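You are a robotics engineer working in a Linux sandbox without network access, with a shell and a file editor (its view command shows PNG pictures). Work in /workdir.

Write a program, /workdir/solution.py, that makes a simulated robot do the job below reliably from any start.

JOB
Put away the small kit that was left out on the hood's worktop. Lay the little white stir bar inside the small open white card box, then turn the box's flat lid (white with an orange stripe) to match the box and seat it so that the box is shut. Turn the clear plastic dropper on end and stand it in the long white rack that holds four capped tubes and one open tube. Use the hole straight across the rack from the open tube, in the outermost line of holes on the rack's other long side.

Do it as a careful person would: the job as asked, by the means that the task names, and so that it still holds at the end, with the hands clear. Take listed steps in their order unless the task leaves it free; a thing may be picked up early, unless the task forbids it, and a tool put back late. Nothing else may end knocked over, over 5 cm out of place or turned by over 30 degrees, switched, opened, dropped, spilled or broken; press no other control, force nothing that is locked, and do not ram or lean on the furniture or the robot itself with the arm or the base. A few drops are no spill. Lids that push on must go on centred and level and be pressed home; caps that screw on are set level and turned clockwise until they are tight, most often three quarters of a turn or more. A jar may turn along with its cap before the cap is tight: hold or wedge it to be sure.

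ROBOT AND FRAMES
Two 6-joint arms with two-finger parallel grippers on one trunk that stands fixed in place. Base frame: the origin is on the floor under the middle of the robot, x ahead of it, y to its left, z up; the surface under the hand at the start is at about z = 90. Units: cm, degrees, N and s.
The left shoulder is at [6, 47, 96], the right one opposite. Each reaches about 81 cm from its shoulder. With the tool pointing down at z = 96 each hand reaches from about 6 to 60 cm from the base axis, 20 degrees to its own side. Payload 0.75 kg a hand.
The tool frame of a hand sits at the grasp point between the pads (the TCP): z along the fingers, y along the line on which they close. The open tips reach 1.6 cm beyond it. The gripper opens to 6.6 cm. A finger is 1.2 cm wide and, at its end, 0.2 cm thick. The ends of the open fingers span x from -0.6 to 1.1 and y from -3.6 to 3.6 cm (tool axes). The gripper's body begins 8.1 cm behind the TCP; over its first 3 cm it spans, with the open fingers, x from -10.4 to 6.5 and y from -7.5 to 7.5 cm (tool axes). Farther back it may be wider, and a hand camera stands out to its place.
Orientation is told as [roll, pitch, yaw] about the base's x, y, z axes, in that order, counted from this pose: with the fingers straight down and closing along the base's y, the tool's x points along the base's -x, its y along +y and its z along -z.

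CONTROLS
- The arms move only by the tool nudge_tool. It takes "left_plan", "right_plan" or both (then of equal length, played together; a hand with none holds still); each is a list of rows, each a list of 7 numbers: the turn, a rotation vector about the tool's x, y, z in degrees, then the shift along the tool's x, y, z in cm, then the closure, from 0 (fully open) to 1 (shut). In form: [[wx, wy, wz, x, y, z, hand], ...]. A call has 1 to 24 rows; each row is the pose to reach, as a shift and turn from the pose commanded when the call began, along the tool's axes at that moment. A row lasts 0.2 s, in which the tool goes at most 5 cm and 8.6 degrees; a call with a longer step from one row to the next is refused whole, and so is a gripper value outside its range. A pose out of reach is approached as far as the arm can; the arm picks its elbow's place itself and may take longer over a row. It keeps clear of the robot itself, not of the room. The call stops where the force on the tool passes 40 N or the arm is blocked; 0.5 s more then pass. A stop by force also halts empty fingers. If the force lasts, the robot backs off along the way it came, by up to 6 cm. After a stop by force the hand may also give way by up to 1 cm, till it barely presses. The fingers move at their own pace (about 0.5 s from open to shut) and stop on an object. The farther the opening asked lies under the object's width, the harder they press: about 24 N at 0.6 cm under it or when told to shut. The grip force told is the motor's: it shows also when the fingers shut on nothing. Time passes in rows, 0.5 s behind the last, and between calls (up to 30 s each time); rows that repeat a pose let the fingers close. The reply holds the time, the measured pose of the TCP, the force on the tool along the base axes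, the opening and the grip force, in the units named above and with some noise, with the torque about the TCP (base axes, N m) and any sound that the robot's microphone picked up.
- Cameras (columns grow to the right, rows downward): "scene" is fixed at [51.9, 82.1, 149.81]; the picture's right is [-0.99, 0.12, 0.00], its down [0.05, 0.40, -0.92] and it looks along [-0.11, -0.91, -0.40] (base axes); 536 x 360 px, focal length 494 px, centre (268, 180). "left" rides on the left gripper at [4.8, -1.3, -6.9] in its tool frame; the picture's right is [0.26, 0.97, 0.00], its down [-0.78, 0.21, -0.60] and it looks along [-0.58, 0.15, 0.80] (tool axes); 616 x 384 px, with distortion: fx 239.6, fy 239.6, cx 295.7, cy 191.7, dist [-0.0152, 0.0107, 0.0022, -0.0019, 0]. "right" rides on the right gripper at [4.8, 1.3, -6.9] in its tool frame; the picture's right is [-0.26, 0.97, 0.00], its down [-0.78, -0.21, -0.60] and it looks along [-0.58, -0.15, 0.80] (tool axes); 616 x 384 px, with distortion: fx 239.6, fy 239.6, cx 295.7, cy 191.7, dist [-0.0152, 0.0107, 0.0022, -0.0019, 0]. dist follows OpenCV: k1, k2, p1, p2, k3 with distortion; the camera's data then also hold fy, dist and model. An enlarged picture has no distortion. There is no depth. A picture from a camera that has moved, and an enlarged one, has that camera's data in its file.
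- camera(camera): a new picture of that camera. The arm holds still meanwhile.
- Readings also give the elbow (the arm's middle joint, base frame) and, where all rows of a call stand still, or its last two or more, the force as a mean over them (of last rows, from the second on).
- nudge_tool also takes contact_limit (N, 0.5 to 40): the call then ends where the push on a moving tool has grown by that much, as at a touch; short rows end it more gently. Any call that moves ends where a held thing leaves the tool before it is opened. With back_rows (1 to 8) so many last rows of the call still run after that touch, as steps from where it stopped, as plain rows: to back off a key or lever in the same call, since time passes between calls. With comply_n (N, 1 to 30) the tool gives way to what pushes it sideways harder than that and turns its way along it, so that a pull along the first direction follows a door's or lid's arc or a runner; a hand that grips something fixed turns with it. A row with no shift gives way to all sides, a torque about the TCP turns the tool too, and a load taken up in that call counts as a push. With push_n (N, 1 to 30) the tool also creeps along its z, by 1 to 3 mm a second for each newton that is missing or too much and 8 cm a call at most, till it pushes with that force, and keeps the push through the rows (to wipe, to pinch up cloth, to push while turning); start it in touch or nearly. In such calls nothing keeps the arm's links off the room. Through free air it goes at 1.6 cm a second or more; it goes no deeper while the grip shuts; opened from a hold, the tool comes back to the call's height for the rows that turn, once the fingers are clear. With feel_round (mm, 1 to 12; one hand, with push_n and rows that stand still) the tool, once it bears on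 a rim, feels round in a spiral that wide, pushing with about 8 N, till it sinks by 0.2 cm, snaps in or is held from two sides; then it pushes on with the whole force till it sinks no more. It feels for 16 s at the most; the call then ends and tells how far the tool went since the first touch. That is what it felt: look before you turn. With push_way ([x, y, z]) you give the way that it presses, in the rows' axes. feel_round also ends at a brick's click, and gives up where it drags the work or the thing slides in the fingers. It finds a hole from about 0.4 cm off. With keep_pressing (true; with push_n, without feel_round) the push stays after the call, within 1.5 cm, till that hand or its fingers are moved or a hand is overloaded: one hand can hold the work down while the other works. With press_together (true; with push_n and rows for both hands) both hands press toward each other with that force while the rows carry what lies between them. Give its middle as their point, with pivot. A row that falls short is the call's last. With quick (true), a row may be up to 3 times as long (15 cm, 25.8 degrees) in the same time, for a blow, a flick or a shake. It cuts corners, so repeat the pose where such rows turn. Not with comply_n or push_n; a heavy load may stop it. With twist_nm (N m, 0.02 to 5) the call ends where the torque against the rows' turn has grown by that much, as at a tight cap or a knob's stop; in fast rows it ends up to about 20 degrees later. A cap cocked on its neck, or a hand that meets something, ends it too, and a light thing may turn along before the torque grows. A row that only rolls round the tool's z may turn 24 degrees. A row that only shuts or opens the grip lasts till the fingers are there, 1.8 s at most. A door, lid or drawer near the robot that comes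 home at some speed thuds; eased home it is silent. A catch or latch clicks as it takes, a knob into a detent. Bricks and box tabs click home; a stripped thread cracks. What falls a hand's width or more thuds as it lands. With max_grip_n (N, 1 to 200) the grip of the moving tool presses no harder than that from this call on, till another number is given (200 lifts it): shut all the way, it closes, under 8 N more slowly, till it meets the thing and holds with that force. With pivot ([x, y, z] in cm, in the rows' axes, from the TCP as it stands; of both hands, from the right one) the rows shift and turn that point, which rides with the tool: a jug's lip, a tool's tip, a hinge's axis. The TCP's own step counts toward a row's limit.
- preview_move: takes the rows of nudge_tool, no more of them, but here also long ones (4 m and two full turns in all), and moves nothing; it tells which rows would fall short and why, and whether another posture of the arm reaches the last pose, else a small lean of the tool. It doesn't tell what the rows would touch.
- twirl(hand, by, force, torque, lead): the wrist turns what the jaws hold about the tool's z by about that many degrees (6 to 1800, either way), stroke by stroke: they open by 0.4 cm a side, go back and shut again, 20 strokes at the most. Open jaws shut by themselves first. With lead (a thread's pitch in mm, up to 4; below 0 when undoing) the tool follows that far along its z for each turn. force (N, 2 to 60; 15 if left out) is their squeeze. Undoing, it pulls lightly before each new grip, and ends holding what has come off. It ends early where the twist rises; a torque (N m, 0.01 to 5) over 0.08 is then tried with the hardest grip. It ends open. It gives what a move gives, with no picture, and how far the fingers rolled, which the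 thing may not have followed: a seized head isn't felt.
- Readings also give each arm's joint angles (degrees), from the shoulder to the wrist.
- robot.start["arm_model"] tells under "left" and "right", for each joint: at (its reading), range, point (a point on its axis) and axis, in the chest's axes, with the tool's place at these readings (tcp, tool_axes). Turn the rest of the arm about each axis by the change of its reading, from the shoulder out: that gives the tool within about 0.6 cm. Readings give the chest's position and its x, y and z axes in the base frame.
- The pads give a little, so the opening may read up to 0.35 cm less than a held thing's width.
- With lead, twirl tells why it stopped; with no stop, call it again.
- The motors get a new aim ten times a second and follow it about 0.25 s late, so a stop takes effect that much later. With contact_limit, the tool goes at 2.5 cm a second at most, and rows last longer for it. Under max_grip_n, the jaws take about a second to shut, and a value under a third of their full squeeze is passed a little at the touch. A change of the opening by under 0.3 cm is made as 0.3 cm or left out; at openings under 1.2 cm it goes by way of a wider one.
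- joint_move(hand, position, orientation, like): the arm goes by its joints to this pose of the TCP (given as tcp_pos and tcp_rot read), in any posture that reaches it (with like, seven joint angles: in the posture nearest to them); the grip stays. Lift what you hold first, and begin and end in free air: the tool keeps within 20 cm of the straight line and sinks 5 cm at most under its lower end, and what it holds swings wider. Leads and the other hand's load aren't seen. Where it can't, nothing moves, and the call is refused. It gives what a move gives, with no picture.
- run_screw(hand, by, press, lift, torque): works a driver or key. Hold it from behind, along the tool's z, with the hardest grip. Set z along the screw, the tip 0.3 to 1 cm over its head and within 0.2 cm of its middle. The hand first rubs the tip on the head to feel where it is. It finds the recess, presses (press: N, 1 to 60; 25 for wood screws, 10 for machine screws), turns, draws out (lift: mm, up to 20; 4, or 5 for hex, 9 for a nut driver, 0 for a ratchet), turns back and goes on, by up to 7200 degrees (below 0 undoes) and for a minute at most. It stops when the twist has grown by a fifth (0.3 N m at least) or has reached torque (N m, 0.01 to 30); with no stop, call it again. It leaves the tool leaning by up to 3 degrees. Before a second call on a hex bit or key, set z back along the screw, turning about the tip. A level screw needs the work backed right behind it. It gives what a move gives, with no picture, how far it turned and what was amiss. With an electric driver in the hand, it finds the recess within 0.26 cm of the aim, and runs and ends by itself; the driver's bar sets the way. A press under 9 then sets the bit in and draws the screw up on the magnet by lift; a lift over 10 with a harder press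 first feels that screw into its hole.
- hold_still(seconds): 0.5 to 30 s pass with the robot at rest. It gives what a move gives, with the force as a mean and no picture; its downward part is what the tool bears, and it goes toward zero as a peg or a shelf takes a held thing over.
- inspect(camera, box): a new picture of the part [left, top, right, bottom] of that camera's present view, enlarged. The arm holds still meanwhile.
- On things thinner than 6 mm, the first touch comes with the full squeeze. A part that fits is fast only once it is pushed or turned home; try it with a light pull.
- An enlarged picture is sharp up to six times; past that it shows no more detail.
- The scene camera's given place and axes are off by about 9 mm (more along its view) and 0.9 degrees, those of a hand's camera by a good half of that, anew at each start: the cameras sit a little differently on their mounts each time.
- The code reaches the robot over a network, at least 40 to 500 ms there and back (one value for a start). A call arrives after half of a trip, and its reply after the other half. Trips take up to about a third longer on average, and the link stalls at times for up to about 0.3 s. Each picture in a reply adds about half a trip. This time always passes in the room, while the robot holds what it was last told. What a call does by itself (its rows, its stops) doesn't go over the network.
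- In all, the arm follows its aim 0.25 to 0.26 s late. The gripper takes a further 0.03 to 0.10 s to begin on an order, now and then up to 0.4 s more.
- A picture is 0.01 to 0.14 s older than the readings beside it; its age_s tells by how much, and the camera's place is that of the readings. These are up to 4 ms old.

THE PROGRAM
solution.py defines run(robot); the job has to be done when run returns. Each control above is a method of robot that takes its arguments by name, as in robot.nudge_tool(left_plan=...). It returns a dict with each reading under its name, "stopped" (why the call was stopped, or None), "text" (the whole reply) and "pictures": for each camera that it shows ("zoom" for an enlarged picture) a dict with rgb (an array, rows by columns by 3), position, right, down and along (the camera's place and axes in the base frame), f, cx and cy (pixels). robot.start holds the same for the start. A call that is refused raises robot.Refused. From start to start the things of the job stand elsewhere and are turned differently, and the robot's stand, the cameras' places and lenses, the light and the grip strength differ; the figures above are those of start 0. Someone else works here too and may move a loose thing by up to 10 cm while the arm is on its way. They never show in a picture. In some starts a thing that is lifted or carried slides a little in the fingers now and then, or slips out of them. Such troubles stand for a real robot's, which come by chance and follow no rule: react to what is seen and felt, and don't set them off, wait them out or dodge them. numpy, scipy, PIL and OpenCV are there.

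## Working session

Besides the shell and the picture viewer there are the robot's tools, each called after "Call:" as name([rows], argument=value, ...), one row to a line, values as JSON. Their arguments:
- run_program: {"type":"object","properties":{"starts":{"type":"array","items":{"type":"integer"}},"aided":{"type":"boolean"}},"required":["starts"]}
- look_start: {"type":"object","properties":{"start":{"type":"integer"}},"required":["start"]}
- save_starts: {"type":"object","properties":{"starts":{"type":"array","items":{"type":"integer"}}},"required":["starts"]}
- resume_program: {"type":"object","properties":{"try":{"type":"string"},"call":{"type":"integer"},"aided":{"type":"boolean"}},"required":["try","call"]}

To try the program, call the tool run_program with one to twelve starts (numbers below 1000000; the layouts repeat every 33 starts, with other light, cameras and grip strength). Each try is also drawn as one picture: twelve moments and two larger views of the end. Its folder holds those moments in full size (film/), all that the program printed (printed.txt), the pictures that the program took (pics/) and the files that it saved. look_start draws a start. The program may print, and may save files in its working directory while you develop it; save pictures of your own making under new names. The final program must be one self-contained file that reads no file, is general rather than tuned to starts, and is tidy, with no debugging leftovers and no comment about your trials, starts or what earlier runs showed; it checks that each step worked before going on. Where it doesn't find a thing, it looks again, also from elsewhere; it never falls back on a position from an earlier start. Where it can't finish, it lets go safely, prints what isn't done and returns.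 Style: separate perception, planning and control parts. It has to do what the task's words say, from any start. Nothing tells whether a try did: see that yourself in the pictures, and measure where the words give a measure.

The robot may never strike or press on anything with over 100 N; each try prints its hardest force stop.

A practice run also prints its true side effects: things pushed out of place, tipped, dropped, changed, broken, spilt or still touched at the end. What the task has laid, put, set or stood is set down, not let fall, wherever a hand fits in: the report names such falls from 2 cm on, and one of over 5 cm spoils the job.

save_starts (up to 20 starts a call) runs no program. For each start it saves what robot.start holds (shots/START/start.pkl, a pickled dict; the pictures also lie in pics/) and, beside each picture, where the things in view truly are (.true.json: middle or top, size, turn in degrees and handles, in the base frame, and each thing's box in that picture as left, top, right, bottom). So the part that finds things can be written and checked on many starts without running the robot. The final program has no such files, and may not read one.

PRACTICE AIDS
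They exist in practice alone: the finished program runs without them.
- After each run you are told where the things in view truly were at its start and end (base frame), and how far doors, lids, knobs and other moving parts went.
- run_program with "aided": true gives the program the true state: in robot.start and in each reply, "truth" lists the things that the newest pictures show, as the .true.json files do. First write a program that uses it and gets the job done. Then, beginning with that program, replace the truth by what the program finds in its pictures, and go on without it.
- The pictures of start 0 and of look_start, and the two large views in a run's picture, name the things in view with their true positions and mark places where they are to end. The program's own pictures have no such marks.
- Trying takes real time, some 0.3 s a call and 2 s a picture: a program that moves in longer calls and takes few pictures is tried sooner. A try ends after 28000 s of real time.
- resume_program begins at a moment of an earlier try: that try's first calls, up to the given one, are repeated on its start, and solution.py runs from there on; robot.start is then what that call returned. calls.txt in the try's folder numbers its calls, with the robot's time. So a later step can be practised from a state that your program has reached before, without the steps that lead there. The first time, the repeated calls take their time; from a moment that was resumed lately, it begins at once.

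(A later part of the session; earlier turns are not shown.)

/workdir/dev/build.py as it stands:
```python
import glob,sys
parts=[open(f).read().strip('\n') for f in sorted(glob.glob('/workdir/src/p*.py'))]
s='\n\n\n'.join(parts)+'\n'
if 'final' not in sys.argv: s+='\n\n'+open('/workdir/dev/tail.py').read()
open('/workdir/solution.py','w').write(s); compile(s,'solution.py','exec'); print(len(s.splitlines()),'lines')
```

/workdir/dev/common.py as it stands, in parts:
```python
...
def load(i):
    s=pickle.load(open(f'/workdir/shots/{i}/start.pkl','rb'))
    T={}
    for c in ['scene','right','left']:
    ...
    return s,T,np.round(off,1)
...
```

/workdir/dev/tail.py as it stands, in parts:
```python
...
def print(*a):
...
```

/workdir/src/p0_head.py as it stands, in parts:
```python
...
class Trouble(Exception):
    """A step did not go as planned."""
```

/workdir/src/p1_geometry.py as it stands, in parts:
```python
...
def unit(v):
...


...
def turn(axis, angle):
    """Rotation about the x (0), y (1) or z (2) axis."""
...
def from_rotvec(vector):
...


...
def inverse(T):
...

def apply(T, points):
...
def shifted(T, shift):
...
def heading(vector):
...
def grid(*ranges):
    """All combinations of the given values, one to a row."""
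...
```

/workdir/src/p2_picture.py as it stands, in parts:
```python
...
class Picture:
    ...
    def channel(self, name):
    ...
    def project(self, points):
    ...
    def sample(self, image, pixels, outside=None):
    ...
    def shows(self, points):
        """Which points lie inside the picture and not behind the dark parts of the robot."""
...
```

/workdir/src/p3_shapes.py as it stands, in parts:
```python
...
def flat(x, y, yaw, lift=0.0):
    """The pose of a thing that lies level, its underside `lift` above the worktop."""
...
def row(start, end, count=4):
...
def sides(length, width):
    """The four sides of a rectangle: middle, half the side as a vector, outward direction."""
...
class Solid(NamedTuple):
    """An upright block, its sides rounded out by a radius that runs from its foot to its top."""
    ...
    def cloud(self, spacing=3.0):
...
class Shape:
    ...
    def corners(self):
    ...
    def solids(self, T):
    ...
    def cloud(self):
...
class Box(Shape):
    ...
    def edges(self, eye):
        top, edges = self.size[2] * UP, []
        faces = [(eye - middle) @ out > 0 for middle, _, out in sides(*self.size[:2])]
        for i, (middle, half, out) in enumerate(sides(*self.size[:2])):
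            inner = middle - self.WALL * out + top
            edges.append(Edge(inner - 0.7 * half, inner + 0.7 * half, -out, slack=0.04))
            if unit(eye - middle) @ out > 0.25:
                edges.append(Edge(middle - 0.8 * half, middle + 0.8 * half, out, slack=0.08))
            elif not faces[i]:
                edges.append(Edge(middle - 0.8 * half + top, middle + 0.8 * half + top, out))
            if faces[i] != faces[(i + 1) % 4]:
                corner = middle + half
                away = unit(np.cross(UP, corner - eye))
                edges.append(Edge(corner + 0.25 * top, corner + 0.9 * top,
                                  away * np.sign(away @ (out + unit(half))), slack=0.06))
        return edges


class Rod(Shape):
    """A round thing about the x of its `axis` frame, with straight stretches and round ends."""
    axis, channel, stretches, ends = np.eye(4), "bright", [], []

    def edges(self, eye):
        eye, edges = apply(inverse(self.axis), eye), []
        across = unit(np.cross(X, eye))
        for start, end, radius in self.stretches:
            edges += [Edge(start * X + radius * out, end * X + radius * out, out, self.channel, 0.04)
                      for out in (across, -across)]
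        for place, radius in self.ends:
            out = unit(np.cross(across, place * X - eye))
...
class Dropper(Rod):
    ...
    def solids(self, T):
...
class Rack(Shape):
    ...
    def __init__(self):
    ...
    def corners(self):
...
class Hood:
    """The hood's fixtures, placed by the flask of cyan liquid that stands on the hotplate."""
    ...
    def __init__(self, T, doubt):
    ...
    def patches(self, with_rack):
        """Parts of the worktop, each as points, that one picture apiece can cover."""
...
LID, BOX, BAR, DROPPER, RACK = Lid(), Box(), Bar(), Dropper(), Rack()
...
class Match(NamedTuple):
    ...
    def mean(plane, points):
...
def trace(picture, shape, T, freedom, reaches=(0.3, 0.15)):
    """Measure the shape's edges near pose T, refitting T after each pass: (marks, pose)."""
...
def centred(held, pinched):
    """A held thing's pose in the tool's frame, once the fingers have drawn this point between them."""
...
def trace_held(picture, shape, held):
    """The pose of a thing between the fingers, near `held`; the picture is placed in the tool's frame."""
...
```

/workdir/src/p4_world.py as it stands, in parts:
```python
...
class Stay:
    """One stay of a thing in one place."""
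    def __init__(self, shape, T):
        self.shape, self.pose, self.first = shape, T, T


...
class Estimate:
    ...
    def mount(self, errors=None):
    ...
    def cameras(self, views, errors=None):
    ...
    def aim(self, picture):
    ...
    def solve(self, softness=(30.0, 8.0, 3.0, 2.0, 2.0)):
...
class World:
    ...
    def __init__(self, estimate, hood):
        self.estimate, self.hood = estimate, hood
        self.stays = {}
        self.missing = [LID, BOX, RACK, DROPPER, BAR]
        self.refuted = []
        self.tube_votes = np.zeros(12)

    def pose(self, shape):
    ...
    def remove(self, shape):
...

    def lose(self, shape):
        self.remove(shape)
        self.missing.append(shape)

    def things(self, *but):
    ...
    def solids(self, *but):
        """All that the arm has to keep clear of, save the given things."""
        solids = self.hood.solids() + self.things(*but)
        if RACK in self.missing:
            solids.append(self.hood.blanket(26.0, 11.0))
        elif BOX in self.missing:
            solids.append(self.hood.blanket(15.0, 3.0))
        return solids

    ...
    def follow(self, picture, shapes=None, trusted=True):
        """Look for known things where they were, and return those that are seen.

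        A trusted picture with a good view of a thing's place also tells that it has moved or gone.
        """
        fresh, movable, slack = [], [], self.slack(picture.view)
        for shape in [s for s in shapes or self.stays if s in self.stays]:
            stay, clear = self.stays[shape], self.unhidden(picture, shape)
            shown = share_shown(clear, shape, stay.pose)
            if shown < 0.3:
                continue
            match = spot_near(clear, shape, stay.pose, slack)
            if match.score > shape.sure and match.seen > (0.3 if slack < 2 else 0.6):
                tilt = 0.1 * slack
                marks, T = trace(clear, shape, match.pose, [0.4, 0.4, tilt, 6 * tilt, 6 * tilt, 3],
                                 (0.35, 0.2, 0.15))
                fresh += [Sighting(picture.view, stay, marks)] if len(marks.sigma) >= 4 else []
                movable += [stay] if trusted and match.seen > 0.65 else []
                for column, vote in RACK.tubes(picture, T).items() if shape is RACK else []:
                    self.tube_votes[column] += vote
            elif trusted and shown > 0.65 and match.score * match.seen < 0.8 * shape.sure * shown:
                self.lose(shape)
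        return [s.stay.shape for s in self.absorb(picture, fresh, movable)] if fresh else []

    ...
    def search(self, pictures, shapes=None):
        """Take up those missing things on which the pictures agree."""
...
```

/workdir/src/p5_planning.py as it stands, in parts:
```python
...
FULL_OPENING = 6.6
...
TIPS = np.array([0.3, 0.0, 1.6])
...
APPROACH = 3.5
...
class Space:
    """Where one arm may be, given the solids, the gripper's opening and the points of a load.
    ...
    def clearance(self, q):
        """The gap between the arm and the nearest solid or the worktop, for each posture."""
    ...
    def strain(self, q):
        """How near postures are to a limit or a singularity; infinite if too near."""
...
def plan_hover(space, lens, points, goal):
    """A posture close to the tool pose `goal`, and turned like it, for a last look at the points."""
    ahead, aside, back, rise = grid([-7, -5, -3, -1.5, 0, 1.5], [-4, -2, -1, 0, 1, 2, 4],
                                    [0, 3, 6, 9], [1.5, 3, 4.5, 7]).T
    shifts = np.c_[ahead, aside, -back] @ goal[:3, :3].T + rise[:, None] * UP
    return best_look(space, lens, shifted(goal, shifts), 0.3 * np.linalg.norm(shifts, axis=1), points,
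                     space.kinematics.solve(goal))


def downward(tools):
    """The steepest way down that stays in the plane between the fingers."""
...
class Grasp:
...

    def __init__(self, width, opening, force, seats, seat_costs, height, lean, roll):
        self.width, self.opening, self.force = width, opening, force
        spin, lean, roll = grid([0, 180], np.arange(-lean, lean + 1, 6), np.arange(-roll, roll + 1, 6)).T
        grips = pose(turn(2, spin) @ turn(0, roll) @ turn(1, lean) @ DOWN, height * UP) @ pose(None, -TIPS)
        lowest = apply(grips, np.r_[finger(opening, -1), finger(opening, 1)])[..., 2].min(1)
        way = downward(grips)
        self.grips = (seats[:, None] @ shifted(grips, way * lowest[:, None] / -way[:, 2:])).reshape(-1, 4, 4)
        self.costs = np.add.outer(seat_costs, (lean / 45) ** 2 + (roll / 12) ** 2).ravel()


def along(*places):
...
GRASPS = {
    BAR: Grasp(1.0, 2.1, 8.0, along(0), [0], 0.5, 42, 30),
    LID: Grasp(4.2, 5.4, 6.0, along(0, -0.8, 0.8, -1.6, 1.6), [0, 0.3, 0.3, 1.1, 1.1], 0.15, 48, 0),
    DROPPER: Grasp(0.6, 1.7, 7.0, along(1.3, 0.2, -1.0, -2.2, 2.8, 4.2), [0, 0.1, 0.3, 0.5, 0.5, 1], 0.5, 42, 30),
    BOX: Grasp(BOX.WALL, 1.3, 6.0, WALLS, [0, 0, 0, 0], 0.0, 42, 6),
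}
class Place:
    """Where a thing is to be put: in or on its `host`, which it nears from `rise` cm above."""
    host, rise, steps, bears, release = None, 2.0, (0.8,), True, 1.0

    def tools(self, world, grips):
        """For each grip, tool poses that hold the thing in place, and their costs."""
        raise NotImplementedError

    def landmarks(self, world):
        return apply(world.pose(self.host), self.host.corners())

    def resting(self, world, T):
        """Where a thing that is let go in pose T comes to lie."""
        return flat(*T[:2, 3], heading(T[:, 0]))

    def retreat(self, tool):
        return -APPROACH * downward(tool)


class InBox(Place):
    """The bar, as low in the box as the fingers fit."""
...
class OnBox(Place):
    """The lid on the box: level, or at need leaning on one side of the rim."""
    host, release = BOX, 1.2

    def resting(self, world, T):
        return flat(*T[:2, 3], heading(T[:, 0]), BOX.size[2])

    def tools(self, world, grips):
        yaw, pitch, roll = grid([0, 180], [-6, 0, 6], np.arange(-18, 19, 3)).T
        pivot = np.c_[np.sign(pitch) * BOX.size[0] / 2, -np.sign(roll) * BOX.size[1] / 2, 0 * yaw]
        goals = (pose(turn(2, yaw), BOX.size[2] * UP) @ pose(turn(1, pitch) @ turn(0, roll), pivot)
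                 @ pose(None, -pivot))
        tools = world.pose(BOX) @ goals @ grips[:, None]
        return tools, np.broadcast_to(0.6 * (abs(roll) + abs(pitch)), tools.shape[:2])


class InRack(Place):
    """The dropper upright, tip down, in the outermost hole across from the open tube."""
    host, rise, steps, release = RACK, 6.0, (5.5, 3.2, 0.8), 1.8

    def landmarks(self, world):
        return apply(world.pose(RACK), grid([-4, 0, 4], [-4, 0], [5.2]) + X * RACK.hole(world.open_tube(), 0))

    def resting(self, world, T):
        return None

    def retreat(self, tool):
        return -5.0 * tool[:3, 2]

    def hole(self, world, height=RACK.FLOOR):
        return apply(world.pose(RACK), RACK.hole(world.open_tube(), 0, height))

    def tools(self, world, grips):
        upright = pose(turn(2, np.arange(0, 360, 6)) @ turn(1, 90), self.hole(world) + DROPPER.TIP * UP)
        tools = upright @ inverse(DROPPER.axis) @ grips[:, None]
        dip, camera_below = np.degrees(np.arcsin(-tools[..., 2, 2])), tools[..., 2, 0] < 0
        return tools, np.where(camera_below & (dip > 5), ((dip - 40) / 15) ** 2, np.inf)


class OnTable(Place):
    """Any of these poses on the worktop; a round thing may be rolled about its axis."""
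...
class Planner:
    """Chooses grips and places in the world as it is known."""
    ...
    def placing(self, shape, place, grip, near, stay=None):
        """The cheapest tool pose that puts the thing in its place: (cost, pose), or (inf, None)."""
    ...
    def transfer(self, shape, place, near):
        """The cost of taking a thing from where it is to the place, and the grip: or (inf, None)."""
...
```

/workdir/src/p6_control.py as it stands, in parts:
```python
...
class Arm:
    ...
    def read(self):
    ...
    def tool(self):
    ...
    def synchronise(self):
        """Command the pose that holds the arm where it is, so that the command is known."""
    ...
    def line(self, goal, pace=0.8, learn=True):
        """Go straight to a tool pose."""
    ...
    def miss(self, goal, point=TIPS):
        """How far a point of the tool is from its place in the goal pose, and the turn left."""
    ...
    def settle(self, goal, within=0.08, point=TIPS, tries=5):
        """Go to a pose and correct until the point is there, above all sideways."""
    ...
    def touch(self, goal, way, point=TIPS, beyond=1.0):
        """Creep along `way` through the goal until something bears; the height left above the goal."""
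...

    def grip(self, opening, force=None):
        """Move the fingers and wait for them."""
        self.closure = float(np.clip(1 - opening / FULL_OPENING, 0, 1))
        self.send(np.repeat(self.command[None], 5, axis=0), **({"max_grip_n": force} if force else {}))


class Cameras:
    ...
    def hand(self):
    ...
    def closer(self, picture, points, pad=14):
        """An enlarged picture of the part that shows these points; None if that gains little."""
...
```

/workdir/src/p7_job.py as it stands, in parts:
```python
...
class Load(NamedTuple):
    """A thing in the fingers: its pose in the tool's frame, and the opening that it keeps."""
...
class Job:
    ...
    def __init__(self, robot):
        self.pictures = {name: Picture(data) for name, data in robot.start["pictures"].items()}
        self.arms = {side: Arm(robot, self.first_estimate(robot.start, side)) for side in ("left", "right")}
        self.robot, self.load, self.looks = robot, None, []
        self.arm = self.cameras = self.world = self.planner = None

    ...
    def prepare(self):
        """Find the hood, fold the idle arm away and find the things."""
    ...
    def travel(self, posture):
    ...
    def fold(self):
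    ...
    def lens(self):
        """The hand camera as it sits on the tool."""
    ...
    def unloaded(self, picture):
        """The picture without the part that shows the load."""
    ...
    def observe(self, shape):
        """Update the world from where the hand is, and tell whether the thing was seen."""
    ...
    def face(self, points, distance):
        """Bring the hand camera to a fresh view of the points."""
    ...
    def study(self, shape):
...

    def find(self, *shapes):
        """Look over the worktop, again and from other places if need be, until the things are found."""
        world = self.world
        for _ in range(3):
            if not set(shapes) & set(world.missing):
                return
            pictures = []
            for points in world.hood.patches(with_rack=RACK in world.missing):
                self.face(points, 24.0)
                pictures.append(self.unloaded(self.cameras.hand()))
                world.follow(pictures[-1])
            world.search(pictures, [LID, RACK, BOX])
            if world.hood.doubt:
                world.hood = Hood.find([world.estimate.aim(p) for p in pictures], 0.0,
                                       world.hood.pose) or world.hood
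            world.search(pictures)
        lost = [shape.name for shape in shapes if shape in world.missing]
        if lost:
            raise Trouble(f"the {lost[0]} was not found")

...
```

Call:
resume_program(try="007_start1", call=100, aided=true)

```text
start 1: the program ran to its end; ended at 236 s after 42 calls; force stops 0; side effects: ph box/cap is still touched; picture: runs/011_start1/film.png
truly, at the start (base frame, cm): stir bar middle [36.7, -6.6, 90.5], turned -83.0 degrees; indicator paper box middle [47.9, -13.3, 91.3], turned -154.0 degrees; dropper middle [45.1, 0.0, 90.7], turned 95.0 degrees; sample rack front hole top [60.2, -11.5, 90.5], turned -92.0 degrees; heat knob middle [32.9, -26.5, 96.6], turned to 0.0 degrees (shut 0.0, open 270.0); large flask middle [44.8, -31.0, 110.1], turned -104.0 degrees; thermometer middle [44.8, -31.4, 116.6], turned -135.0 degrees; stir knob middle [32.9, -36.0, 96.6], turned to 90.0 degrees (shut 0.0, open 270.0); box lid middle [38.0, 0.0, 90.1], turned -90.0 degrees; rubber stopper middle [61.0, 22.0, 103.7], turned -60.0 degrees; hotplate stirrer middle [41.3, -31.2, 115.0], turned -90.0 degrees; small flask middle [61.0, 22.0, 96.8], turned -60.0 degrees; hotplate power switch middle [39.9, -39.3, 92.9], turned to 11.0 degrees (shut -11.0, open 11.0); mixer switch middle [65.1, 32.6, 92.9], turned to -11.0 degrees (shut -11.0, open 11.0); tube cap middle [65.7, -19.3, 99.9], turned -115.0 degrees; sample rack middle [63.1, -10.7, 92.6], turned -92.0 degrees
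truly, at the end (base frame, cm): stir bar middle [47.3, -14.7, 90.9], turned 27.0 degrees; indicator paper box middle [47.2, -14.8, 91.3], turned -153.0 degrees; dropper middle [45.1, 0.0, 90.7], turned 95.0 degrees; sample rack front hole top [60.2, -11.5, 90.5], turned -92.0 degrees; box lid middle [47.6, -13.4, 94.9], turned -154.0 degrees; sample rack middle [63.1, -10.7, 92.6], turned -92.0 degrees; sample tube middle [65.9, -13.6, 95.3], turned -120.0 degrees; sample tube middle [65.8, -15.5, 95.3], turned -105.0 degrees; blank tube middle [65.9, -11.7, 94.5], turned -90.0 degrees; hotplate stirrer middle [41.3, -31.2, 115.0], turned -90.0 degrees; sample tube middle [65.8, -17.4, 95.3], turned -70.0 degrees; sample tube middle [65.7, -19.3, 95.3], turned -115.0 degrees; tube cap middle [65.9, -13.6, 99.9], turned -120.0 degrees; tube cap middle [65.8, -15.5, 99.9], turned -105.0 degrees; tube cap middle [65.8, -17.4, 99.9], turned -70.0 degrees; heat knob middle [32.9, -26.5, 96.6], turned to 0.0 degrees (shut 0.0, open 270.0)
truly, parts that move: heat knob turns from 0 (shut) to 270 (open) degrees: 0 at the start, 0 to 0 on the way, 0 at the end; stir knob turns from 0 (shut) to 270 (open) degrees: 90 at the start, 90 to 90 on the way, 90 at the end; hotplate power switch turns from -11 (shut) to 11 (open) degrees: 11 at the start, 11 to 11 on the way, 11 at the end; mixer switch turns from -11 (shut) to 11 (open) degrees: -11 at the start, -11 to -11 on the way, -11 at the end
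('down', (11.8, 93.5)) [([47.4, -12.1, 92.8], -154.0, 1), ([48.0, -13.3, 91.3], -154.0, 0)]
up [([47.1, -12.6, 94.9], -154.0, 2), ([47.8, -13.6, 91.3], -154.0, 0)]
('down', (6.9, 92.66)) [([47.3, -12.4, 92.9], -153.0, 0), ([47.9, -13.6, 91.3], -154.0, 0)]
up [([47.2, -12.6, 95.1], -154.0, 2), ([47.8, -13.7, 91.3], -154.0, 0)]
('down', (6.9, 92.67)) [([47.4, -12.5, 92.8], -153.0, 0), ([47.8, -13.8, 91.3], -154.0, 0)]
up [([47.2, -12.8, 94.9], -154.0, 2), ([47.7, -13.9, 91.3], -154.0, 0)]
('down', (9.5, 92.66)) [([47.5, -12.7, 92.8], -153.0, 0), ([47.8, -14.0, 91.3], -153.0, 0)]
up [([47.3, -12.9, 94.9], -154.0, 2), ([47.7, -14.1, 91.3], -153.0, 0)]
('down', (6.7, 92.7)) [([47.5, -12.8, 92.9], -153.0, 1), ([47.7, -14.2, 91.3], -153.0, 0)]
up [([47.4, -13.0, 95.0], -154.0, 2), ([47.6, -14.3, 91.3], -153.0, 0)]
('down', (8.4, 92.64)) [([47.6, -12.8, 92.8], -153.0, 0), ([47.6, -14.3, 91.3], -153.0, 0)]
up [([47.4, -13.1, 94.9], -154.0, 2), ([47.5, -14.4, 91.3], -153.0, 0)]
('down', (6.2, 92.69)) [([47.7, -13.0, 92.9], -153.0, 1), ([47.5, -14.5, 91.3], -153.0, 0)]
up [([47.4, -13.2, 94.8], -154.0, 2), ([47.3, -14.7, 91.3], -153.0, 0)]
('down', (8.6, 92.64)) [([47.7, -13.1, 92.8], -153.0, 0), ([47.4, -14.7, 91.3], -153.0, 0)]
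up [([47.5, -13.4, 94.8], -154.0, 2), ([47.2, -14.8, 91.3], -153.0, 0)]
```

```bash
cd /workdir; cat > solution.py <<'E'
import numpy as np
def run(robot):
    def go(rows, **k):
        r = robot.nudge_tool(right_plan=rows, **k)
        return r['right_force'][2], r['right_tcp_pos'][2]
    def see(tag):
        r = robot.camera(camera='right')
        T = {t['name']: t for t in r['truth']}
        if 'indicator paper box' not in T: print(tag,'box hidden'); return 99
        d = np.subtract(T['box lid']['centre'], T['indicator paper box']['centre'])
        print(tag, 'along %.2f across %.2f' % (d[0]*.9+d[1]*.44, -d[0]*.44+d[1]*.9), [(T[n]['centre'][2],T[n]['yaw'],T[n]['tilt']) for n in ('box lid','indicator paper box')])
        return T['indicator paper box']['centre'][2]
    def mv(x,y,z,g=1,n=4): return go([[0,0,0,x*i/n,y*i/n,z*i/n,g] for i in range(1,n+1)]+[[0,0,0,x,y,z,g]])
    mv(0,-0.25,0); mv(-0.9,0,0.2)
    for k in range(9):
        f = mv(1.0,0,4.0); see(('down',f))
        mv(-1.0,0,-4.0)
        if see('up') > 91.6: break
        mv(0.12,0,-0.03)
E
```

```text
(no output)
```

Call:
resume_program(try="007_start1", call=100, aided=true)

```text
start 1: the program ran to its end; ended at 192 s after 6 calls; force stops 0; side effects: ph box is still touched; picture: runs/012_start1/film.png
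truly, at the start (base frame, cm): stir bar middle [36.7, -6.6, 90.5], turned -83.0 degrees; indicator paper box middle [47.9, -13.3, 91.3], turned -154.0 degrees; dropper middle [45.1, 0.0, 90.7], turned 95.0 degrees; sample rack front hole top [60.2, -11.5, 90.5], turned -92.0 degrees; heat knob middle [32.9, -26.5, 96.6], turned to 0.0 degrees (shut 0.0, open 270.0); large flask middle [44.8, -31.0, 110.1], turned -104.0 degrees; thermometer middle [44.8, -31.4, 116.6], turned -135.0 degrees; stir knob middle [32.9, -36.0, 96.6], turned to 90.0 degrees (shut 0.0, open 270.0); box lid middle [38.0, 0.0, 90.1], turned -90.0 degrees; rubber stopper middle [61.0, 22.0, 103.7], turned -60.0 degrees; hotplate stirrer middle [41.3, -31.2, 115.0], turned -90.0 degrees; small flask middle [61.0, 22.0, 96.8], turned -60.0 degrees; hotplate power switch middle [39.9, -39.3, 92.9], turned to 11.0 degrees (shut -11.0, open 11.0); mixer switch middle [65.1, 32.6, 92.9], turned to -11.0 degrees (shut -11.0, open 11.0); tube cap middle [65.7, -19.3, 99.9], turned -115.0 degrees; sample rack middle [63.1, -10.7, 92.6], turned -92.0 degrees
truly, at the end (base frame, cm): indicator paper box middle [47.5, -13.6, 93.7], turned -154.0 degrees; dropper middle [45.1, 0.0, 90.7], turned 95.0 degrees; sample rack front hole top [60.2, -11.5, 90.5], turned -92.0 degrees; box lid middle [48.3, -13.2, 95.1], turned -155.0 degrees; sample rack middle [63.1, -10.7, 92.6], turned -92.0 degrees; sample tube middle [65.9, -13.6, 95.3], turned -120.0 degrees; sample tube middle [65.8, -15.5, 95.3], turned -105.0 degrees; blank tube middle [65.9, -11.7, 94.5], turned -90.0 degrees; tube cap middle [65.9, -13.6, 99.9], turned -120.0 degrees; tube cap middle [65.8, -15.5, 99.9], turned -105.0 degrees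; sample tube middle [65.7, -19.3, 95.3], turned -115.0 degrees; tube cap middle [65.8, -17.4, 99.9], turned -70.0 degrees; tube cap middle [65.7, -19.3, 99.9], turned -115.0 degrees; hotplate stirrer middle [41.3, -31.2, 115.0], turned -90.0 degrees; heat knob middle [32.9, -26.5, 96.6], turned to 0.0 degrees (shut 0.0, open 270.0); large flask middle [44.8, -31.0, 110.1], turned -104.0 degrees
truly, parts that move: heat knob turns from 0 (shut) to 270 (open) degrees: 0 at the start, 0 to 0 on the way, 0 at the end; stir knob turns from 0 (shut) to 270 (open) degrees: 90 at the start, 90 to 90 on the way, 90 at the end; hotplate power switch turns from -11 (shut) to 11 (open) degrees: 11 at the start, 11 to 11 on the way, 11 at the end; mixer switch turns from -11 (shut) to 11 (open) degrees: -11 at the start, -11 to -11 on the way, -11 at the end
('down', (8.1, 93.35)) along 0.76 across -0.04 [(92.8, -155.0, 0), (91.3, -154.0, 0)]
up along 0.90 across 0.01 [(95.1, -155.0, 2), (93.7, -154.0, 2)]
```

```bash
cd /workdir; python - <<'E'
s=open('solution.py').read()
s=s[:s.index("    mv(0,-0.25,0)")]+'''    mv(0,-0.25,0); mv(-0.9,0,0.2)
    for k in range(9):
        f = mv(0.25,0,1.0)
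        while f[1] > 94.8: f = mv(0.06,0,0.25,n=1)
        f = mv(0.1,0,0.4,n=1)
        see(('down',f))
        mv(-0.9,0,-3.5)
        if see('up') > 91.6: break
        mv(0.13,0,-0.03)
'''
open('solution.py','w').write(s)
E
```

```text
(no output)
```

Call:
resume_program(try="007_start1", call=100, aided=true)

```text
start 1: the program ran to its end; ended at 333 s after 125 calls; force stops 0; side effects: ph box/cap is still touched; picture: runs/013_start1/film.png
truly, at the start (base frame, cm): stir bar middle [36.7, -6.6, 90.5], turned -83.0 degrees; indicator paper box middle [47.9, -13.3, 91.3], turned -154.0 degrees; dropper middle [45.1, 0.0, 90.7], turned 95.0 degrees; sample rack front hole top [60.2, -11.5, 90.5], turned -92.0 degrees; heat knob middle [32.9, -26.5, 96.6], turned to 0.0 degrees (shut 0.0, open 270.0); large flask middle [44.8, -31.0, 110.1], turned -104.0 degrees; thermometer middle [44.8, -31.4, 116.6], turned -135.0 degrees; stir knob middle [32.9, -36.0, 96.6], turned to 90.0 degrees (shut 0.0, open 270.0); box lid middle [38.0, 0.0, 90.1], turned -90.0 degrees; rubber stopper middle [61.0, 22.0, 103.7], turned -60.0 degrees; hotplate stirrer middle [41.3, -31.2, 115.0], turned -90.0 degrees; small flask middle [61.0, 22.0, 96.8], turned -60.0 degrees; hotplate power switch middle [39.9, -39.3, 92.9], turned to 11.0 degrees (shut -11.0, open 11.0); mixer switch middle [65.1, 32.6, 92.9], turned to -11.0 degrees (shut -11.0, open 11.0); tube cap middle [65.7, -19.3, 99.9], turned -115.0 degrees; sample rack middle [63.1, -10.7, 92.6], turned -92.0 degrees
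truly, at the end (base frame, cm): stir bar middle [46.9, -14.1, 90.9], turned 26.0 degrees; indicator paper box middle [46.8, -14.2, 91.3], turned -154.0 degrees; dropper middle [45.1, 0.0, 90.7], turned 95.0 degrees; sample rack front hole top [60.2, -11.5, 90.5], turned -92.0 degrees; box lid middle [47.9, -13.6, 94.8], turned -155.0 degrees; sample rack middle [63.1, -10.7, 92.6], turned -92.0 degrees; sample tube middle [65.9, -13.6, 95.3], turned -120.0 degrees; sample tube middle [65.8, -15.5, 95.3], turned -105.0 degrees; blank tube middle [65.9, -11.7, 94.5], turned -90.0 degrees; tube cap middle [65.9, -13.6, 99.9], turned -120.0 degrees; tube cap middle [65.8, -15.5, 99.9], turned -105.0 degrees; tube cap middle [65.8, -17.4, 99.9], turned -70.0 degrees; hotplate stirrer middle [41.3, -31.2, 115.0], turned -90.0 degrees; sample tube middle [65.7, -19.3, 95.3], turned -115.0 degrees; tube cap middle [65.7, -19.3, 99.9], turned -115.0 degrees; heat knob middle [32.9, -26.5, 96.6], turned to 0.0 degrees (shut 0.0, open 270.0)
truly, parts that move: heat knob turns from 0 (shut) to 270 (open) degrees: 0 at the start, 0 to 0 on the way, 0 at the end; stir knob turns from 0 (shut) to 270 (open) degrees: 90 at the start, 90 to 90 on the way, 90 at the end; hotplate power switch turns from -11 (shut) to 11 (open) degrees: 11 at the start, 11 to 11 on the way, 11 at the end; mixer switch turns from -11 (shut) to 11 (open) degrees: -11 at the start, -11 to -11 on the way, -11 at the end
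('down', (12.7, 94.61)) along 0.99 across -0.04 [(92.8, -154.0, 0), (91.3, -154.0, 0)]
up along 0.72 across -0.13 [(94.7, -154.0, 2), (91.3, -154.0, 0)]
('down', (10.4, 94.61)) along 0.90 across 0.01 [(92.8, -154.0, 0), (91.3, -154.0, 0)]
up along 0.72 across -0.13 [(95.0, -155.0, 2), (91.3, -154.0, 0)]
('down', (12.5, 94.59)) along 0.99 across -0.04 [(92.8, -154.0, 0), (91.3, -154.0, 0)]
up along 0.85 across -0.08 [(94.9, -154.0, 1), (91.3, -154.0, 0)]
('down', (9.9, 94.63)) along 0.99 across -0.04 [(92.8, -154.0, 0), (91.3, -154.0, 0)]
up along 0.85 across -0.08 [(94.9, -154.0, 2), (91.3, -154.0, 0)]
('down', (9.6, 94.6)) along 1.16 across 0.10 [(92.8, -154.0, 0), (91.3, -154.0, 0)]
up along 0.99 across -0.04 [(94.8, -154.0, 2), (91.3, -154.0, 0)]
('down', (10.2, 94.54)) along 1.16 across 0.10 [(92.8, -154.0, 0), (91.3, -154.0, 0)]
up along 1.12 across 0.01 [(94.9, -154.0, 2), (91.3, -154.0, 0)]
('down', (5.7, 94.58)) along 1.16 across 0.10 [(92.8, -154.0, 0), (91.3, -154.0, 0)]
up along 1.03 across 0.05 [(95.0, -154.0, 2), (91.3, -154.0, 0)]
('down', (6.5, 94.55)) along 1.30 across 0.15 [(92.8, -154.0, 0), (91.3, -154.0, 0)]
up along 1.25 across 0.06 [(95.1, -155.0, 2), (91.3, -154.0, 0)]
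('down', (8.2, 94.52)) along 1.30 across 0.15 [(92.8, -154.0, 0), (91.3, -154.0, 0)]
up along 1.25 across 0.06 [(94.7, -155.0, 2), (91.3, -154.0, 0)]
```

```bash
cd /workdir; sed -i 's/mv(0.13,0,-0.03)/mv(0.3,0,-0.07)/' solution.py
```

```text
(no output)
```

Call:
resume_program(try="007_start1", call=100, aided=true)

```text
start 1: the program ran to its end; ended at 260 s after 64 calls; force stops 0; side effects: ph box was pushed out of place; ph box/cap is still touched; picture: runs/014_start1/film.png
truly, at the start (base frame, cm): stir bar middle [36.7, -6.6, 90.5], turned -83.0 degrees; indicator paper box middle [47.9, -13.3, 91.3], turned -154.0 degrees; dropper middle [45.1, 0.0, 90.7], turned 95.0 degrees; sample rack front hole top [60.2, -11.5, 90.5], turned -92.0 degrees; heat knob middle [32.9, -26.5, 96.6], turned to 0.0 degrees (shut 0.0, open 270.0); large flask middle [44.8, -31.0, 110.1], turned -104.0 degrees; thermometer middle [44.8, -31.4, 116.6], turned -135.0 degrees; stir knob middle [32.9, -36.0, 96.6], turned to 90.0 degrees (shut 0.0, open 270.0); box lid middle [38.0, 0.0, 90.1], turned -90.0 degrees; rubber stopper middle [61.0, 22.0, 103.7], turned -60.0 degrees; hotplate stirrer middle [41.3, -31.2, 115.0], turned -90.0 degrees; small flask middle [61.0, 22.0, 96.8], turned -60.0 degrees; hotplate power switch middle [39.9, -39.3, 92.9], turned to 11.0 degrees (shut -11.0, open 11.0); mixer switch middle [65.1, 32.6, 92.9], turned to -11.0 degrees (shut -11.0, open 11.0); tube cap middle [65.7, -19.3, 99.9], turned -115.0 degrees; sample rack middle [63.1, -10.7, 92.6], turned -92.0 degrees
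truly, at the end (base frame, cm): indicator paper box middle [47.6, -13.7, 93.7], turned -154.0 degrees; dropper middle [45.1, 0.0, 90.7], turned 95.0 degrees; sample rack front hole top [60.2, -11.5, 90.5], turned -92.0 degrees; box lid middle [47.7, -13.7, 95.2], turned -154.0 degrees; sample rack middle [63.1, -10.7, 92.6], turned -92.0 degrees; sample tube middle [65.9, -13.6, 95.3], turned -120.0 degrees; sample tube middle [65.8, -15.5, 95.3], turned -105.0 degrees; blank tube middle [65.9, -11.7, 94.5], turned -90.0 degrees; tube cap middle [65.9, -13.6, 99.9], turned -120.0 degrees; tube cap middle [65.8, -15.5, 99.9], turned -105.0 degrees; hotplate stirrer middle [41.3, -31.2, 115.0], turned -90.0 degrees; tube cap middle [65.8, -17.4, 99.9], turned -70.0 degrees; sample tube middle [65.7, -19.3, 95.3], turned -115.0 degrees; tube cap middle [65.7, -19.3, 99.9], turned -115.0 degrees; heat knob middle [32.9, -26.5, 96.6], turned to 0.0 degrees (shut 0.0, open 270.0); large flask middle [44.8, -31.0, 110.1], turned -104.0 degrees
truly, parts that move: heat knob turns from 0 (shut) to 270 (open) degrees: 0 at the start, 0 to 0 on the way, 0 at the end; stir knob turns from 0 (shut) to 270 (open) degrees: 90 at the start, 90 to 90 on the way, 90 at the end; hotplate power switch turns from -11 (shut) to 11 (open) degrees: 11 at the start, 11 to 11 on the way, 11 at the end; mixer switch turns from -11 (shut) to 11 (open) degrees: -11 at the start, -11 to -11 on the way, -11 at the end
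('down', (13.6, 94.6)) along 0.99 across -0.04 [(92.8, -154.0, 0), (91.3, -154.0, 0)]
up along 0.72 across -0.13 [(94.8, -154.0, 2), (91.3, -154.0, 0)]
('down', (9.6, 94.65)) along 0.72 across -0.13 [(92.9, -154.0, 1), (91.3, -154.0, 0)]
up along 0.45 across -0.22 [(95.1, -155.0, 2), (91.3, -154.0, 0)]
('down', (8.3, 94.67)) along 0.40 across -0.09 [(92.9, -154.0, 1), (91.3, -155.0, 0)]
up along 0.32 across -0.27 [(95.2, -155.0, 2), (91.3, -155.0, 0)]
('down', (7.7, 94.71)) along 0.27 across -0.13 [(92.9, -154.0, 1), (91.3, -155.0, 0)]
up along 0.00 across -0.22 [(95.3, -155.0, 2), (91.3, -155.0, 0)]
('down', (8.5, 94.66)) along 0.00 across 0.00 [(92.8, -154.0, 0), (91.3, -154.0, 0)]
up along 0.09 across -0.04 [(95.2, -154.0, 1), (93.7, -154.0, 1)]
```

```bash
cd /workdir && python - <<'E'
p='src/p3_shapes.py'; s=open(p).read()
s=s.replace('''                                  away * np.sign(away @ (out + unit(half))), slack=0.06))
        return edges
''','''                                  away * np.sign(away @ (out + unit(half))), slack=0.06))
        return edges

    def rim_vote(self, picture, T):
        """How much the visible part of the open rim stands out near pose T; None if too little shows."""
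        points = np.concatenate([
            middle + row(-0.8, 0.8, 7 + 6 * abs(int(out[1])))[:, None, None] * half + np.outer([0, -0.4, 0.45], out)
            for middle, half, out in sides(6.7, 3.7)]) + self.size[2] * UP
        shifts = grid(row(-0.3, 0.3, 7), row(-0.3, 0.3, 7), [0])
        points = apply(T, points + shifts[:, None, None])
        shown = picture.shows(points).all((0, 2))
        bright = picture.sample(picture.channel("bright"), picture.project(points))[:, shown]
        excess = bright[..., 0] - bright[..., 1:].max(-1)
        return np.mean(excess / (abs(excess) + 10), axis=1).max() if shown.sum() >= 3 else None
''')
open(p,'w').write(s)

p='src/p4_world.py'; s=open(p).read()
s=s.replace('''        self.refuted = []
''','''        self.last_seen, self.refuted, self.extras = {}, [], []
''')
s=s.replace('''    def lose(self, shape):
        self.remove(shape)
        self.missing.append(shape)
''','''    def lose(self, shape, near):
        self.remove(shape)
        self.missing.append(shape)
        self.last_seen[shape] = flat(*near[:2, 3], heading(near[:, 0]))
''')
s=s.replace('''                self.lose(shape)
''','''                self.lose(shape, stay.pose)
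                self.refuted += [] if stay.confirmed else [(shape, stay.pose[:2, 3])]
''')
s=s.replace('''        self.shape, self.pose, self.first = shape, T, T
''','''        self.shape, self.pose, self.first, self.confirmed = shape, T, T, False
''')
s=s.replace('''                movable += [stay] if trusted and match.seen > 0.65 else []
''','''                if trusted and match.seen > 0.65:
                    movable.append(stay)
                    stay.confirmed = True
''')
s=s.replace("solids = self.hood.solids() + self.things(*but)","solids = self.hood.solids() + self.things(*but) + self.extras")
open(p,'w').write(s)

p='src/p5_planning.py'; s=open(p).read()
s=s.replace('''    ahead, aside, back, rise = grid([-7, -5, -3, -1.5, 0, 1.5], [-4, -2, -1, 0, 1, 2, 4],
                                    [0, 3, 6, 9], [1.5, 3, 4.5, 7]).T''','''    ahead, aside, back, rise = grid([-9, -7, -5, -3, -1.5, 0, 1.5], [-8, -6, -4, -2, 0, 2, 4, 6, 8],
                                    [0, 3, 6, 9], [0.5, 2, 4, 7]).T''')
s=s.replace('''    def __init__(self, width, opening, force, seats, seat_costs, height, lean, roll):
        self.width, self.opening, self.force = width, opening, force
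''','''    def __init__(self, width, opening, force, seats, seat_costs, height, lean, roll, lift=2.5):
        self.width, self.opening, self.force, self.lift = width, opening, force, lift
        self.on_worktop = not seats[:, 2, 3].any()
''')
s=s.replace("0.0, 42, 6),","0.0, 42, 6, lift=1.4),")
s=s.replace("host, rise, steps, bears, release = None, 2.0, (0.8,), True, 1.0","host, rise, steps, bears, release = None, 1.7, (0.6,), True, 1.0")
s=s.replace('''        return apply(world.pose(self.host), self.host.corners())
''','''        return apply(world.pose(BOX), grid([-4, 0, 4], [-2.5, 0, 2.5], [1.5, 2.7]))
''')
s=s.replace("    host, release = BOX, 1.2\n","    host, rise, steps, release = BOX, 2.0, (1.0, 0.45), 1.2\n")
s=s.replace('''    """The dropper upright, tip down, in the outermost hole across from the open tube."""
    host, rise, steps, release = RACK, 6.0, (5.5, 3.2, 0.8), 1.8
''','''    """The dropper, tip down, in the outermost hole across from the open tube.

    It is set close to one corner of the hole and inclined to it, so that it hardly tips when let go.
    """
    host, rise, steps, release = RACK, 6.0, (5.3, 4.0, 2.5, 0.7), 1.8
    CORNER, OFFSET, INCLINE = unit([-1.0, 1.0, 0.0]), 0.3, 4.5
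''')
s=s.replace('''        upright = pose(turn(2, np.arange(0, 360, 6)) @ turn(1, 90), self.hole(world) + DROPPER.TIP * UP)
''','''        corner = world.pose(RACK)[:3, :3] @ self.CORNER
        upright = (pose(from_rotvec(self.INCLINE * np.cross(UP, corner)), self.hole(world) + self.OFFSET * corner)
                   @ pose(turn(2, np.arange(0, 360, 6)) @ turn(1, 90), DROPPER.TIP * UP))
''')
s+='''
    def box_shift(self, home, steps, near):
        """A small shift of the box that eases these (shape, place) steps enough, or None."""
        def cost(T, shape, place):
            trial = copy.copy(self.world)
            trial.stays = {**self.world.stays, BOX: Stay(BOX, T)}
            if shape is LID:
                trial.stays.pop(BAR, None)
            return min(Planner(self.kinematics, trial).transfer(shape, place, near)[0], 40.0)

        now = self.world.pose(BOX)
        present = [cost(now, *step) for step in steps]
        if present[-1] < 3.5 and present[0] < 7:
            return None
        distance, bearing, yaw = grid([1.8, 3.6], np.arange(0, 360, 30), [-20, 0, 20]).T
        spots = pose(turn(2, yaw) @ home[:3, :3], home[:3, 3] + distance[:, None] * turn(2, bearing)[:, :, 0])
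        gap = np.min([s.distance(apply(spots, BOX.cloud())).min(1) for s in self.world.solids(BOX)], axis=0)
        costs = 0.3 * distance + 0.02 * abs(yaw) + np.where(gap > 0.4, 0, np.inf)
        for step, count in zip(steps[::-1], (len(spots), 10)):
            kept = [i for i in np.argsort(costs)[:count] if np.isfinite(costs[i])]
            spots, costs = spots[kept], costs[kept] + [cost(T, *step) for T in spots[kept]]
        place = OnTable(BOX, spots, costs) if len(spots) else None
        return place if place and self.transfer(BOX, place, near)[0] + 1.0 < sum(present) else None
'''
open(p,'w').write(s)

p='src/p6_control.py'; s=open(p).read()
s=s.replace('''    def grip(self, opening, force=None):''','''    def relax(self):
        """Stop pressing, without moving."""
        self.line(self.tool, learn=False)

    def grip(self, opening, force=None):''')
open(p,'w').write(s)

p='src/p7_job.py'; s=open(p).read()
i=s.index("    def find(self, *shapes):")
s=s[:i]+'''    def scan(self, patches, distance):
        """Look at these patches of the worktop, and take up missing things that show there."""
        world, pictures = self.world, []
        for points in patches:
            self.face(points, distance)
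            pictures.append(self.unloaded(self.cameras.hand()))
            world.follow(pictures[-1])
        world.search(pictures, [LID, RACK, BOX])
        if world.hood.doubt:
            world.hood = Hood.find([world.estimate.aim(p) for p in pictures], 0.0, world.hood.pose) or world.hood
        world.search(pictures)

    def find(self, *needed):
        """Look for missing things near their last places, then all over, until the needed are found."""
        world = self.world
        for shape in list(world.missing):
            if shape in world.last_seen and shape in world.missing:
                around = apply(world.last_seen.pop(shape), grid([-6, 0, 6], [-6, 0, 6], [0]))
                self.scan([around, around], 20.0)
        for _ in range(3):
            if set(needed) & set(world.missing):
                self.scan(world.hood.patches(with_rack=RACK in world.missing), 24.0)
        for shape in set(needed) & set(world.missing):
            raise Trouble(f"the {shape.name} was not found")

    def watch_load(self):
        """Check that the load is still held, and measure how it sits in the fingers."""
        shape, held, width = self.load
        if self.arm.opening < 0.5 * width:
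            raise Trouble(f"the {shape.name} has left the fingers")
        picture = self.cameras.hand()
        picture.pose = self.arm.estimate.mount()
        self.load = Load(shape, trace_held(picture, shape, held), width)

    # Picking and placing

    def near_to_pick(self, shape, place):
        """Bring the fingers over the thing, with a last look at it, and return the grip to use."""
        arm, world = self.arm, self.world
        for _ in range(5):
            self.find(shape, place.host)
            stay = world.stays[shape]
            _, grip = self.planner.transfer(shape, place, arm.joints)
            if grip is None:
                raise Trouble(f"no grip takes the {shape.name} to its place")
            way = downward(stay.pose @ grip)
            arm.grip(FULL_OPENING if shape in (LID, BOX) else 4.0)
            self.travel(plan_hover(self.space(), self.lens(), apply(stay.pose, shape.corners()),
                                   shifted(stay.pose @ grip, -APPROACH * way)))
            if self.observe(shape) and world.stays.get(shape) is stay:
                arm.grip(GRASPS[shape].opening)
                self.go(shifted(stay.pose @ grip, -APPROACH * way))
                self.observe(shape)
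                if world.stays.get(shape) is stay:
                    return grip
            elif world.stays.get(shape) is stay:
                world.lose(shape, stay.pose)
        raise Trouble(f"the {shape.name} could not be seen from close by")

    def pick(self, shape, place):
        """Take the thing with a grip that suits its place."""
        arm, grasp, grip = self.arm, GRASPS[shape], self.near_to_pick(shape, place)
        lying = self.world.pose(shape)
        goal, way = lying @ grip, downward(lying @ grip)
        for height in (1.8, 0.7) if grasp.on_worktop else (1.8, 0.0):
            self.lower(shifted(goal, -height * way), TIPS)
        height = arm.touch(goal, way) if grasp.on_worktop else 0.0
        print("touch", height, arm.miss(goal))
        if height > 0.6:
            raise Trouble(f"the fingers met something above the {shape.name}")
        arm.grip(0.0, grasp.force)
        print("width", arm.opening)
        if not 0.5 * grasp.width < arm.opening < grasp.width + 0.4:
            arm.grip(grasp.opening)
            self.world.lose(shape, lying)
            raise Trouble(f"the fingers missed the {shape.name}")
        held = inverse(arm.tool) @ shifted(lying, height * UP)
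        self.load = Load(shape, centred(held, apply(grip, TIPS)), arm.opening)
        self.world.remove(shape)
        arm.line(shifted(goal, -grasp.lift * way), learn=False)
        self.watch_load()

    def lower(self, goal, point):
        """Go down to a tool pose through what should be free air."""
        self.arm.line(goal, learn=False)
        if self.arm.miss(goal, point)[2] < -0.7:
            raise Trouble("the hand was held up on its way down")
        self.arm.settle(goal, point=point)

    def aim_load(self, place, keep=None):
        _, goal = self.planner.placing(self.load.shape, place, inverse(self.load.pose), self.arm.joints, keep)
        if goal is None:
            raise Trouble(f"the {self.load.shape.name} cannot be brought to its place as it is held")
        return goal

    def near_to_place(self, place):
        """Carry the load over its place, with a last look at both, and return the tool's goal."""
        world, host = self.world, place.host
        for _ in range(5):
            self.find(host)
            stay, goal = world.stays.get(host), self.aim_load(place)
            if host:
                self.travel(plan_hover(self.space(), self.lens(), place.landmarks(world),
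                                       shifted(goal, place.rise * UP)))
                self.watch_load()
                if not self.observe(host) and world.stays.get(host) is stay:
                    self.study(host)
                if world.stays.get(host) is not stay:
                    continue
                goal = self.aim_load(place, goal)
            self.go(shifted(goal, place.rise * UP))
            self.watch_load()
            if host:
                self.observe(host)
            if world.stays.get(host) is stay:
                return self.aim_load(place, goal)
        raise Trouble(f"the {host.name} keeps moving")

    def put(self, place):
        """Carry the load to its place, set it down and back off."""
        arm, goal = self.arm, self.near_to_place(place)
        shape, point = self.load.shape, apply(self.load.pose, self.load.shape.lead)
        for height in place.steps:
            self.lower(shifted(goal, height * UP), point)
        print("above", arm.miss(goal, point))
        if place.bears:
            height = arm.touch(goal, -UP, point)
            print("touch", height, arm.miss(goal, point))
            if isinstance(place, OnBox):
                self.latch(shifted(goal, height * UP), point)
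            arm.relax()
        resting = place.resting(self.world, goal @ self.load.pose)
        arm.grip(self.load.width + place.release)
        self.load = None
        if resting is not None:
            self.world.put(shape, resting)
        arm.line(shifted(arm.tool, place.retreat(arm.tool)), learn=False)

    def latch(self, seated, point):
        """Press the lid home and try it with a light pull: the box has to come along."""
        arm, box = self.arm, self.world.pose(BOX)
        arm.line(shifted(seated, -0.6 * UP), pace=0.3, learn=False)
        print("pressed", arm.miss(seated, point))
        arm.relax()
        arm.line(shifted(seated, 0.8 * UP), learn=False)
        aside = max((shifted(seated, 0.8 * UP + way * box[:3, 1]) for way in (-2.2, 2.2)),
                    key=lambda tool: self.planner.room_for_box(tool, tool @ inverse(seated) @ box))
        arm.line(aside)
        vote = BOX.rim_vote(self.unloaded(self.cameras.hand()), box)
        print("rim", vote)
        if vote is None or vote > 0.3:
            raise Trouble("the lid has not taken hold")
        arm.line(shifted(seated, 0.7 * UP))
        arm.touch(seated, -UP, point)

    def recover(self):
        """Get back into free air after a trouble, and note a load that has left the fingers."""
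        arm = self.arm
        arm.rise(2.5)
        if self.load and arm.opening < 0.5 * self.load.width:
            self.world.lose(self.load.shape, arm.tool @ self.load.pose)
            self.load = None

    # The three steps

    def make_room(self, steps):
        """Shift the box a little if it lies too awkwardly for the steps to come."""
        self.find(BOX, *(shape for shape, _ in steps))
        self.box_home = self.world.pose(BOX) if self.box_home is None else self.box_home
        place = self.planner.box_shift(self.box_home, steps, self.arm.joints)
        if place:
            self.pick(BOX, place)
            self.put(place)
            self.study(BOX)

    def lay_bar(self):
        if self.load is None:
            self.make_room([(BAR, InBox()), (LID, OnBox())])
            self.pick(BAR, InBox())
        self.put(InBox())
        self.study(BOX)

    def seat_lid(self):
        if self.load is None:
            self.make_room([(LID, OnBox())])
            self.pick(LID, OnBox())
        self.put(OnBox())
        self.study(LID)

    def stand_dropper(self):
        place = InRack()
        if self.load is None:
            self.find(DROPPER, RACK)
            cost, _ = self.planner.transfer(DROPPER, place, self.arm.joints)
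            stopover = self.planner.stopover(DROPPER, place, self.arm.joints) if cost > 4 else None
            if stopover and self.planner.transfer(DROPPER, stopover, self.arm.joints)[0] + 1 < cost:
                self.pick(DROPPER, stopover)
                self.put(stopover)
            self.pick(DROPPER, place)
        self.put(place)
        hole = place.hole(self.world)
        self.world.extras.append(Solid(pose(None, hole), (0, 0, 15.5), (1.0, 2.5), 0.5))
        self.arm.grip(FULL_OPENING)
        for _ in range(3):
            points = hole + grid([-3, 3], [-3, 3], [5, 15])
            self.face(points, 22.0)
            picture = self.cameras.hand()
            self.cameras.closer(picture, points)

    def attempt(self, step):
        for _ in range(self.ATTEMPTS):
            try:
                return step()
            except Trouble as trouble:
                print(f"Trying again: {trouble}.")
                self.recover()
        raise Trouble("it failed again and again")


def run(robot):
    job = Job(robot)
    job.prepare()
    for step in (job.lay_bar, job.seat_lid, job.stand_dropper):
        job.attempt(step)
    job.fold()
'''
s=s.replace("self.arm = self.cameras = self.world = self.planner = None","self.arm = self.cameras = self.world = self.planner = self.box_home = None")
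open(p,'w').write(s)

p='src/p5_planning.py'; s=open(p).read()
s+='''
    def room_for_box(self, tool, box):
        """The gap round the hand and a box that hangs from it."""
        posture = self.kinematics.solve(tool)[None]
        space = Space(self.kinematics, self.world.solids(BOX), GRASPS[LID].width,
                      apply(inverse(tool) @ box, BOX.cloud()), touching=True)
        return space.clearance(posture)[0] if np.isfinite(space.strain(posture)) else -np.inf
'''
open(p,'w').write(s)
p='src/p6_control.py'; s=open(p).read()
s=s.replace('''    def relax(self):''','''    def rise(self, height):
        """Go straight up, or as near to that as the arm reaches, and take up a known command there."""
        for way in (UP, unit(UP - self.tool[:3, 2]), -self.tool[:3, 2]):
            if np.isfinite(self.kinematics.solve(shifted(self.tool, 1.3 * height * way))).all():
                self.line(shifted(self.tool, height * way), learn=False)
                break
        self.synchronise()

    def relax(self):''')
open(p,'w').write(s)
E
cat > dev/rep.py <<'E'
# compact report of runs: python rep.py 015 [-v]
import sys,glob,pickle,re,numpy as np
for d in sorted(glob.glob(f'/workdir/runs/{sys.argv[1]}_start*'),key=lambda d:int(d.split('start')[1])):
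    if len(sys.argv)>2 and d.split('start')[1] not in sys.argv[2:]: continue
    try: L=pickle.load(open(d+'/log.pkl','rb'))
    except Exception as e: print(d,'no log'); continue
    T={}
    for n,k,r in L:
        for t in r.get('truth',[]) or []: T[t['name']]=t
    tr=open(d+'/trace.txt').read().split('\n')
    out=d.split('/')[-1]
    if T:
        c=lambda n:np.array(T[n].get('centre',T[n].get('top')))
        b=T['indicator paper box']; out+=f" bar {(c('stir bar')-c('indicator paper box')).round(1)} lid {(c('box lid')-c('indicator paper box')).round(1)} {(T['box lid']['yaw']-b['yaw']+90)%180-90:.0f}"
        out+=f" drp {(c('dropper')-c('sample rack front hole')).round(1)} tilt {T['dropper']['tilt']}"
    print(out,'rim',[l.split()[-1] for l in tr if '] rim' in l],'picks',len([l for l in tr if '> pick' in l]),'lose',[l.split('lose ')[1] for l in tr if 'world.lose' in l])
    for l in tr:
        if re.match(r'\[\d+\] [A-Z]',l) or 'Trouble' in l or 'Error' in l: print('    ',l[:170])
E
python dev/build.py
```

```text
2063 lines
```

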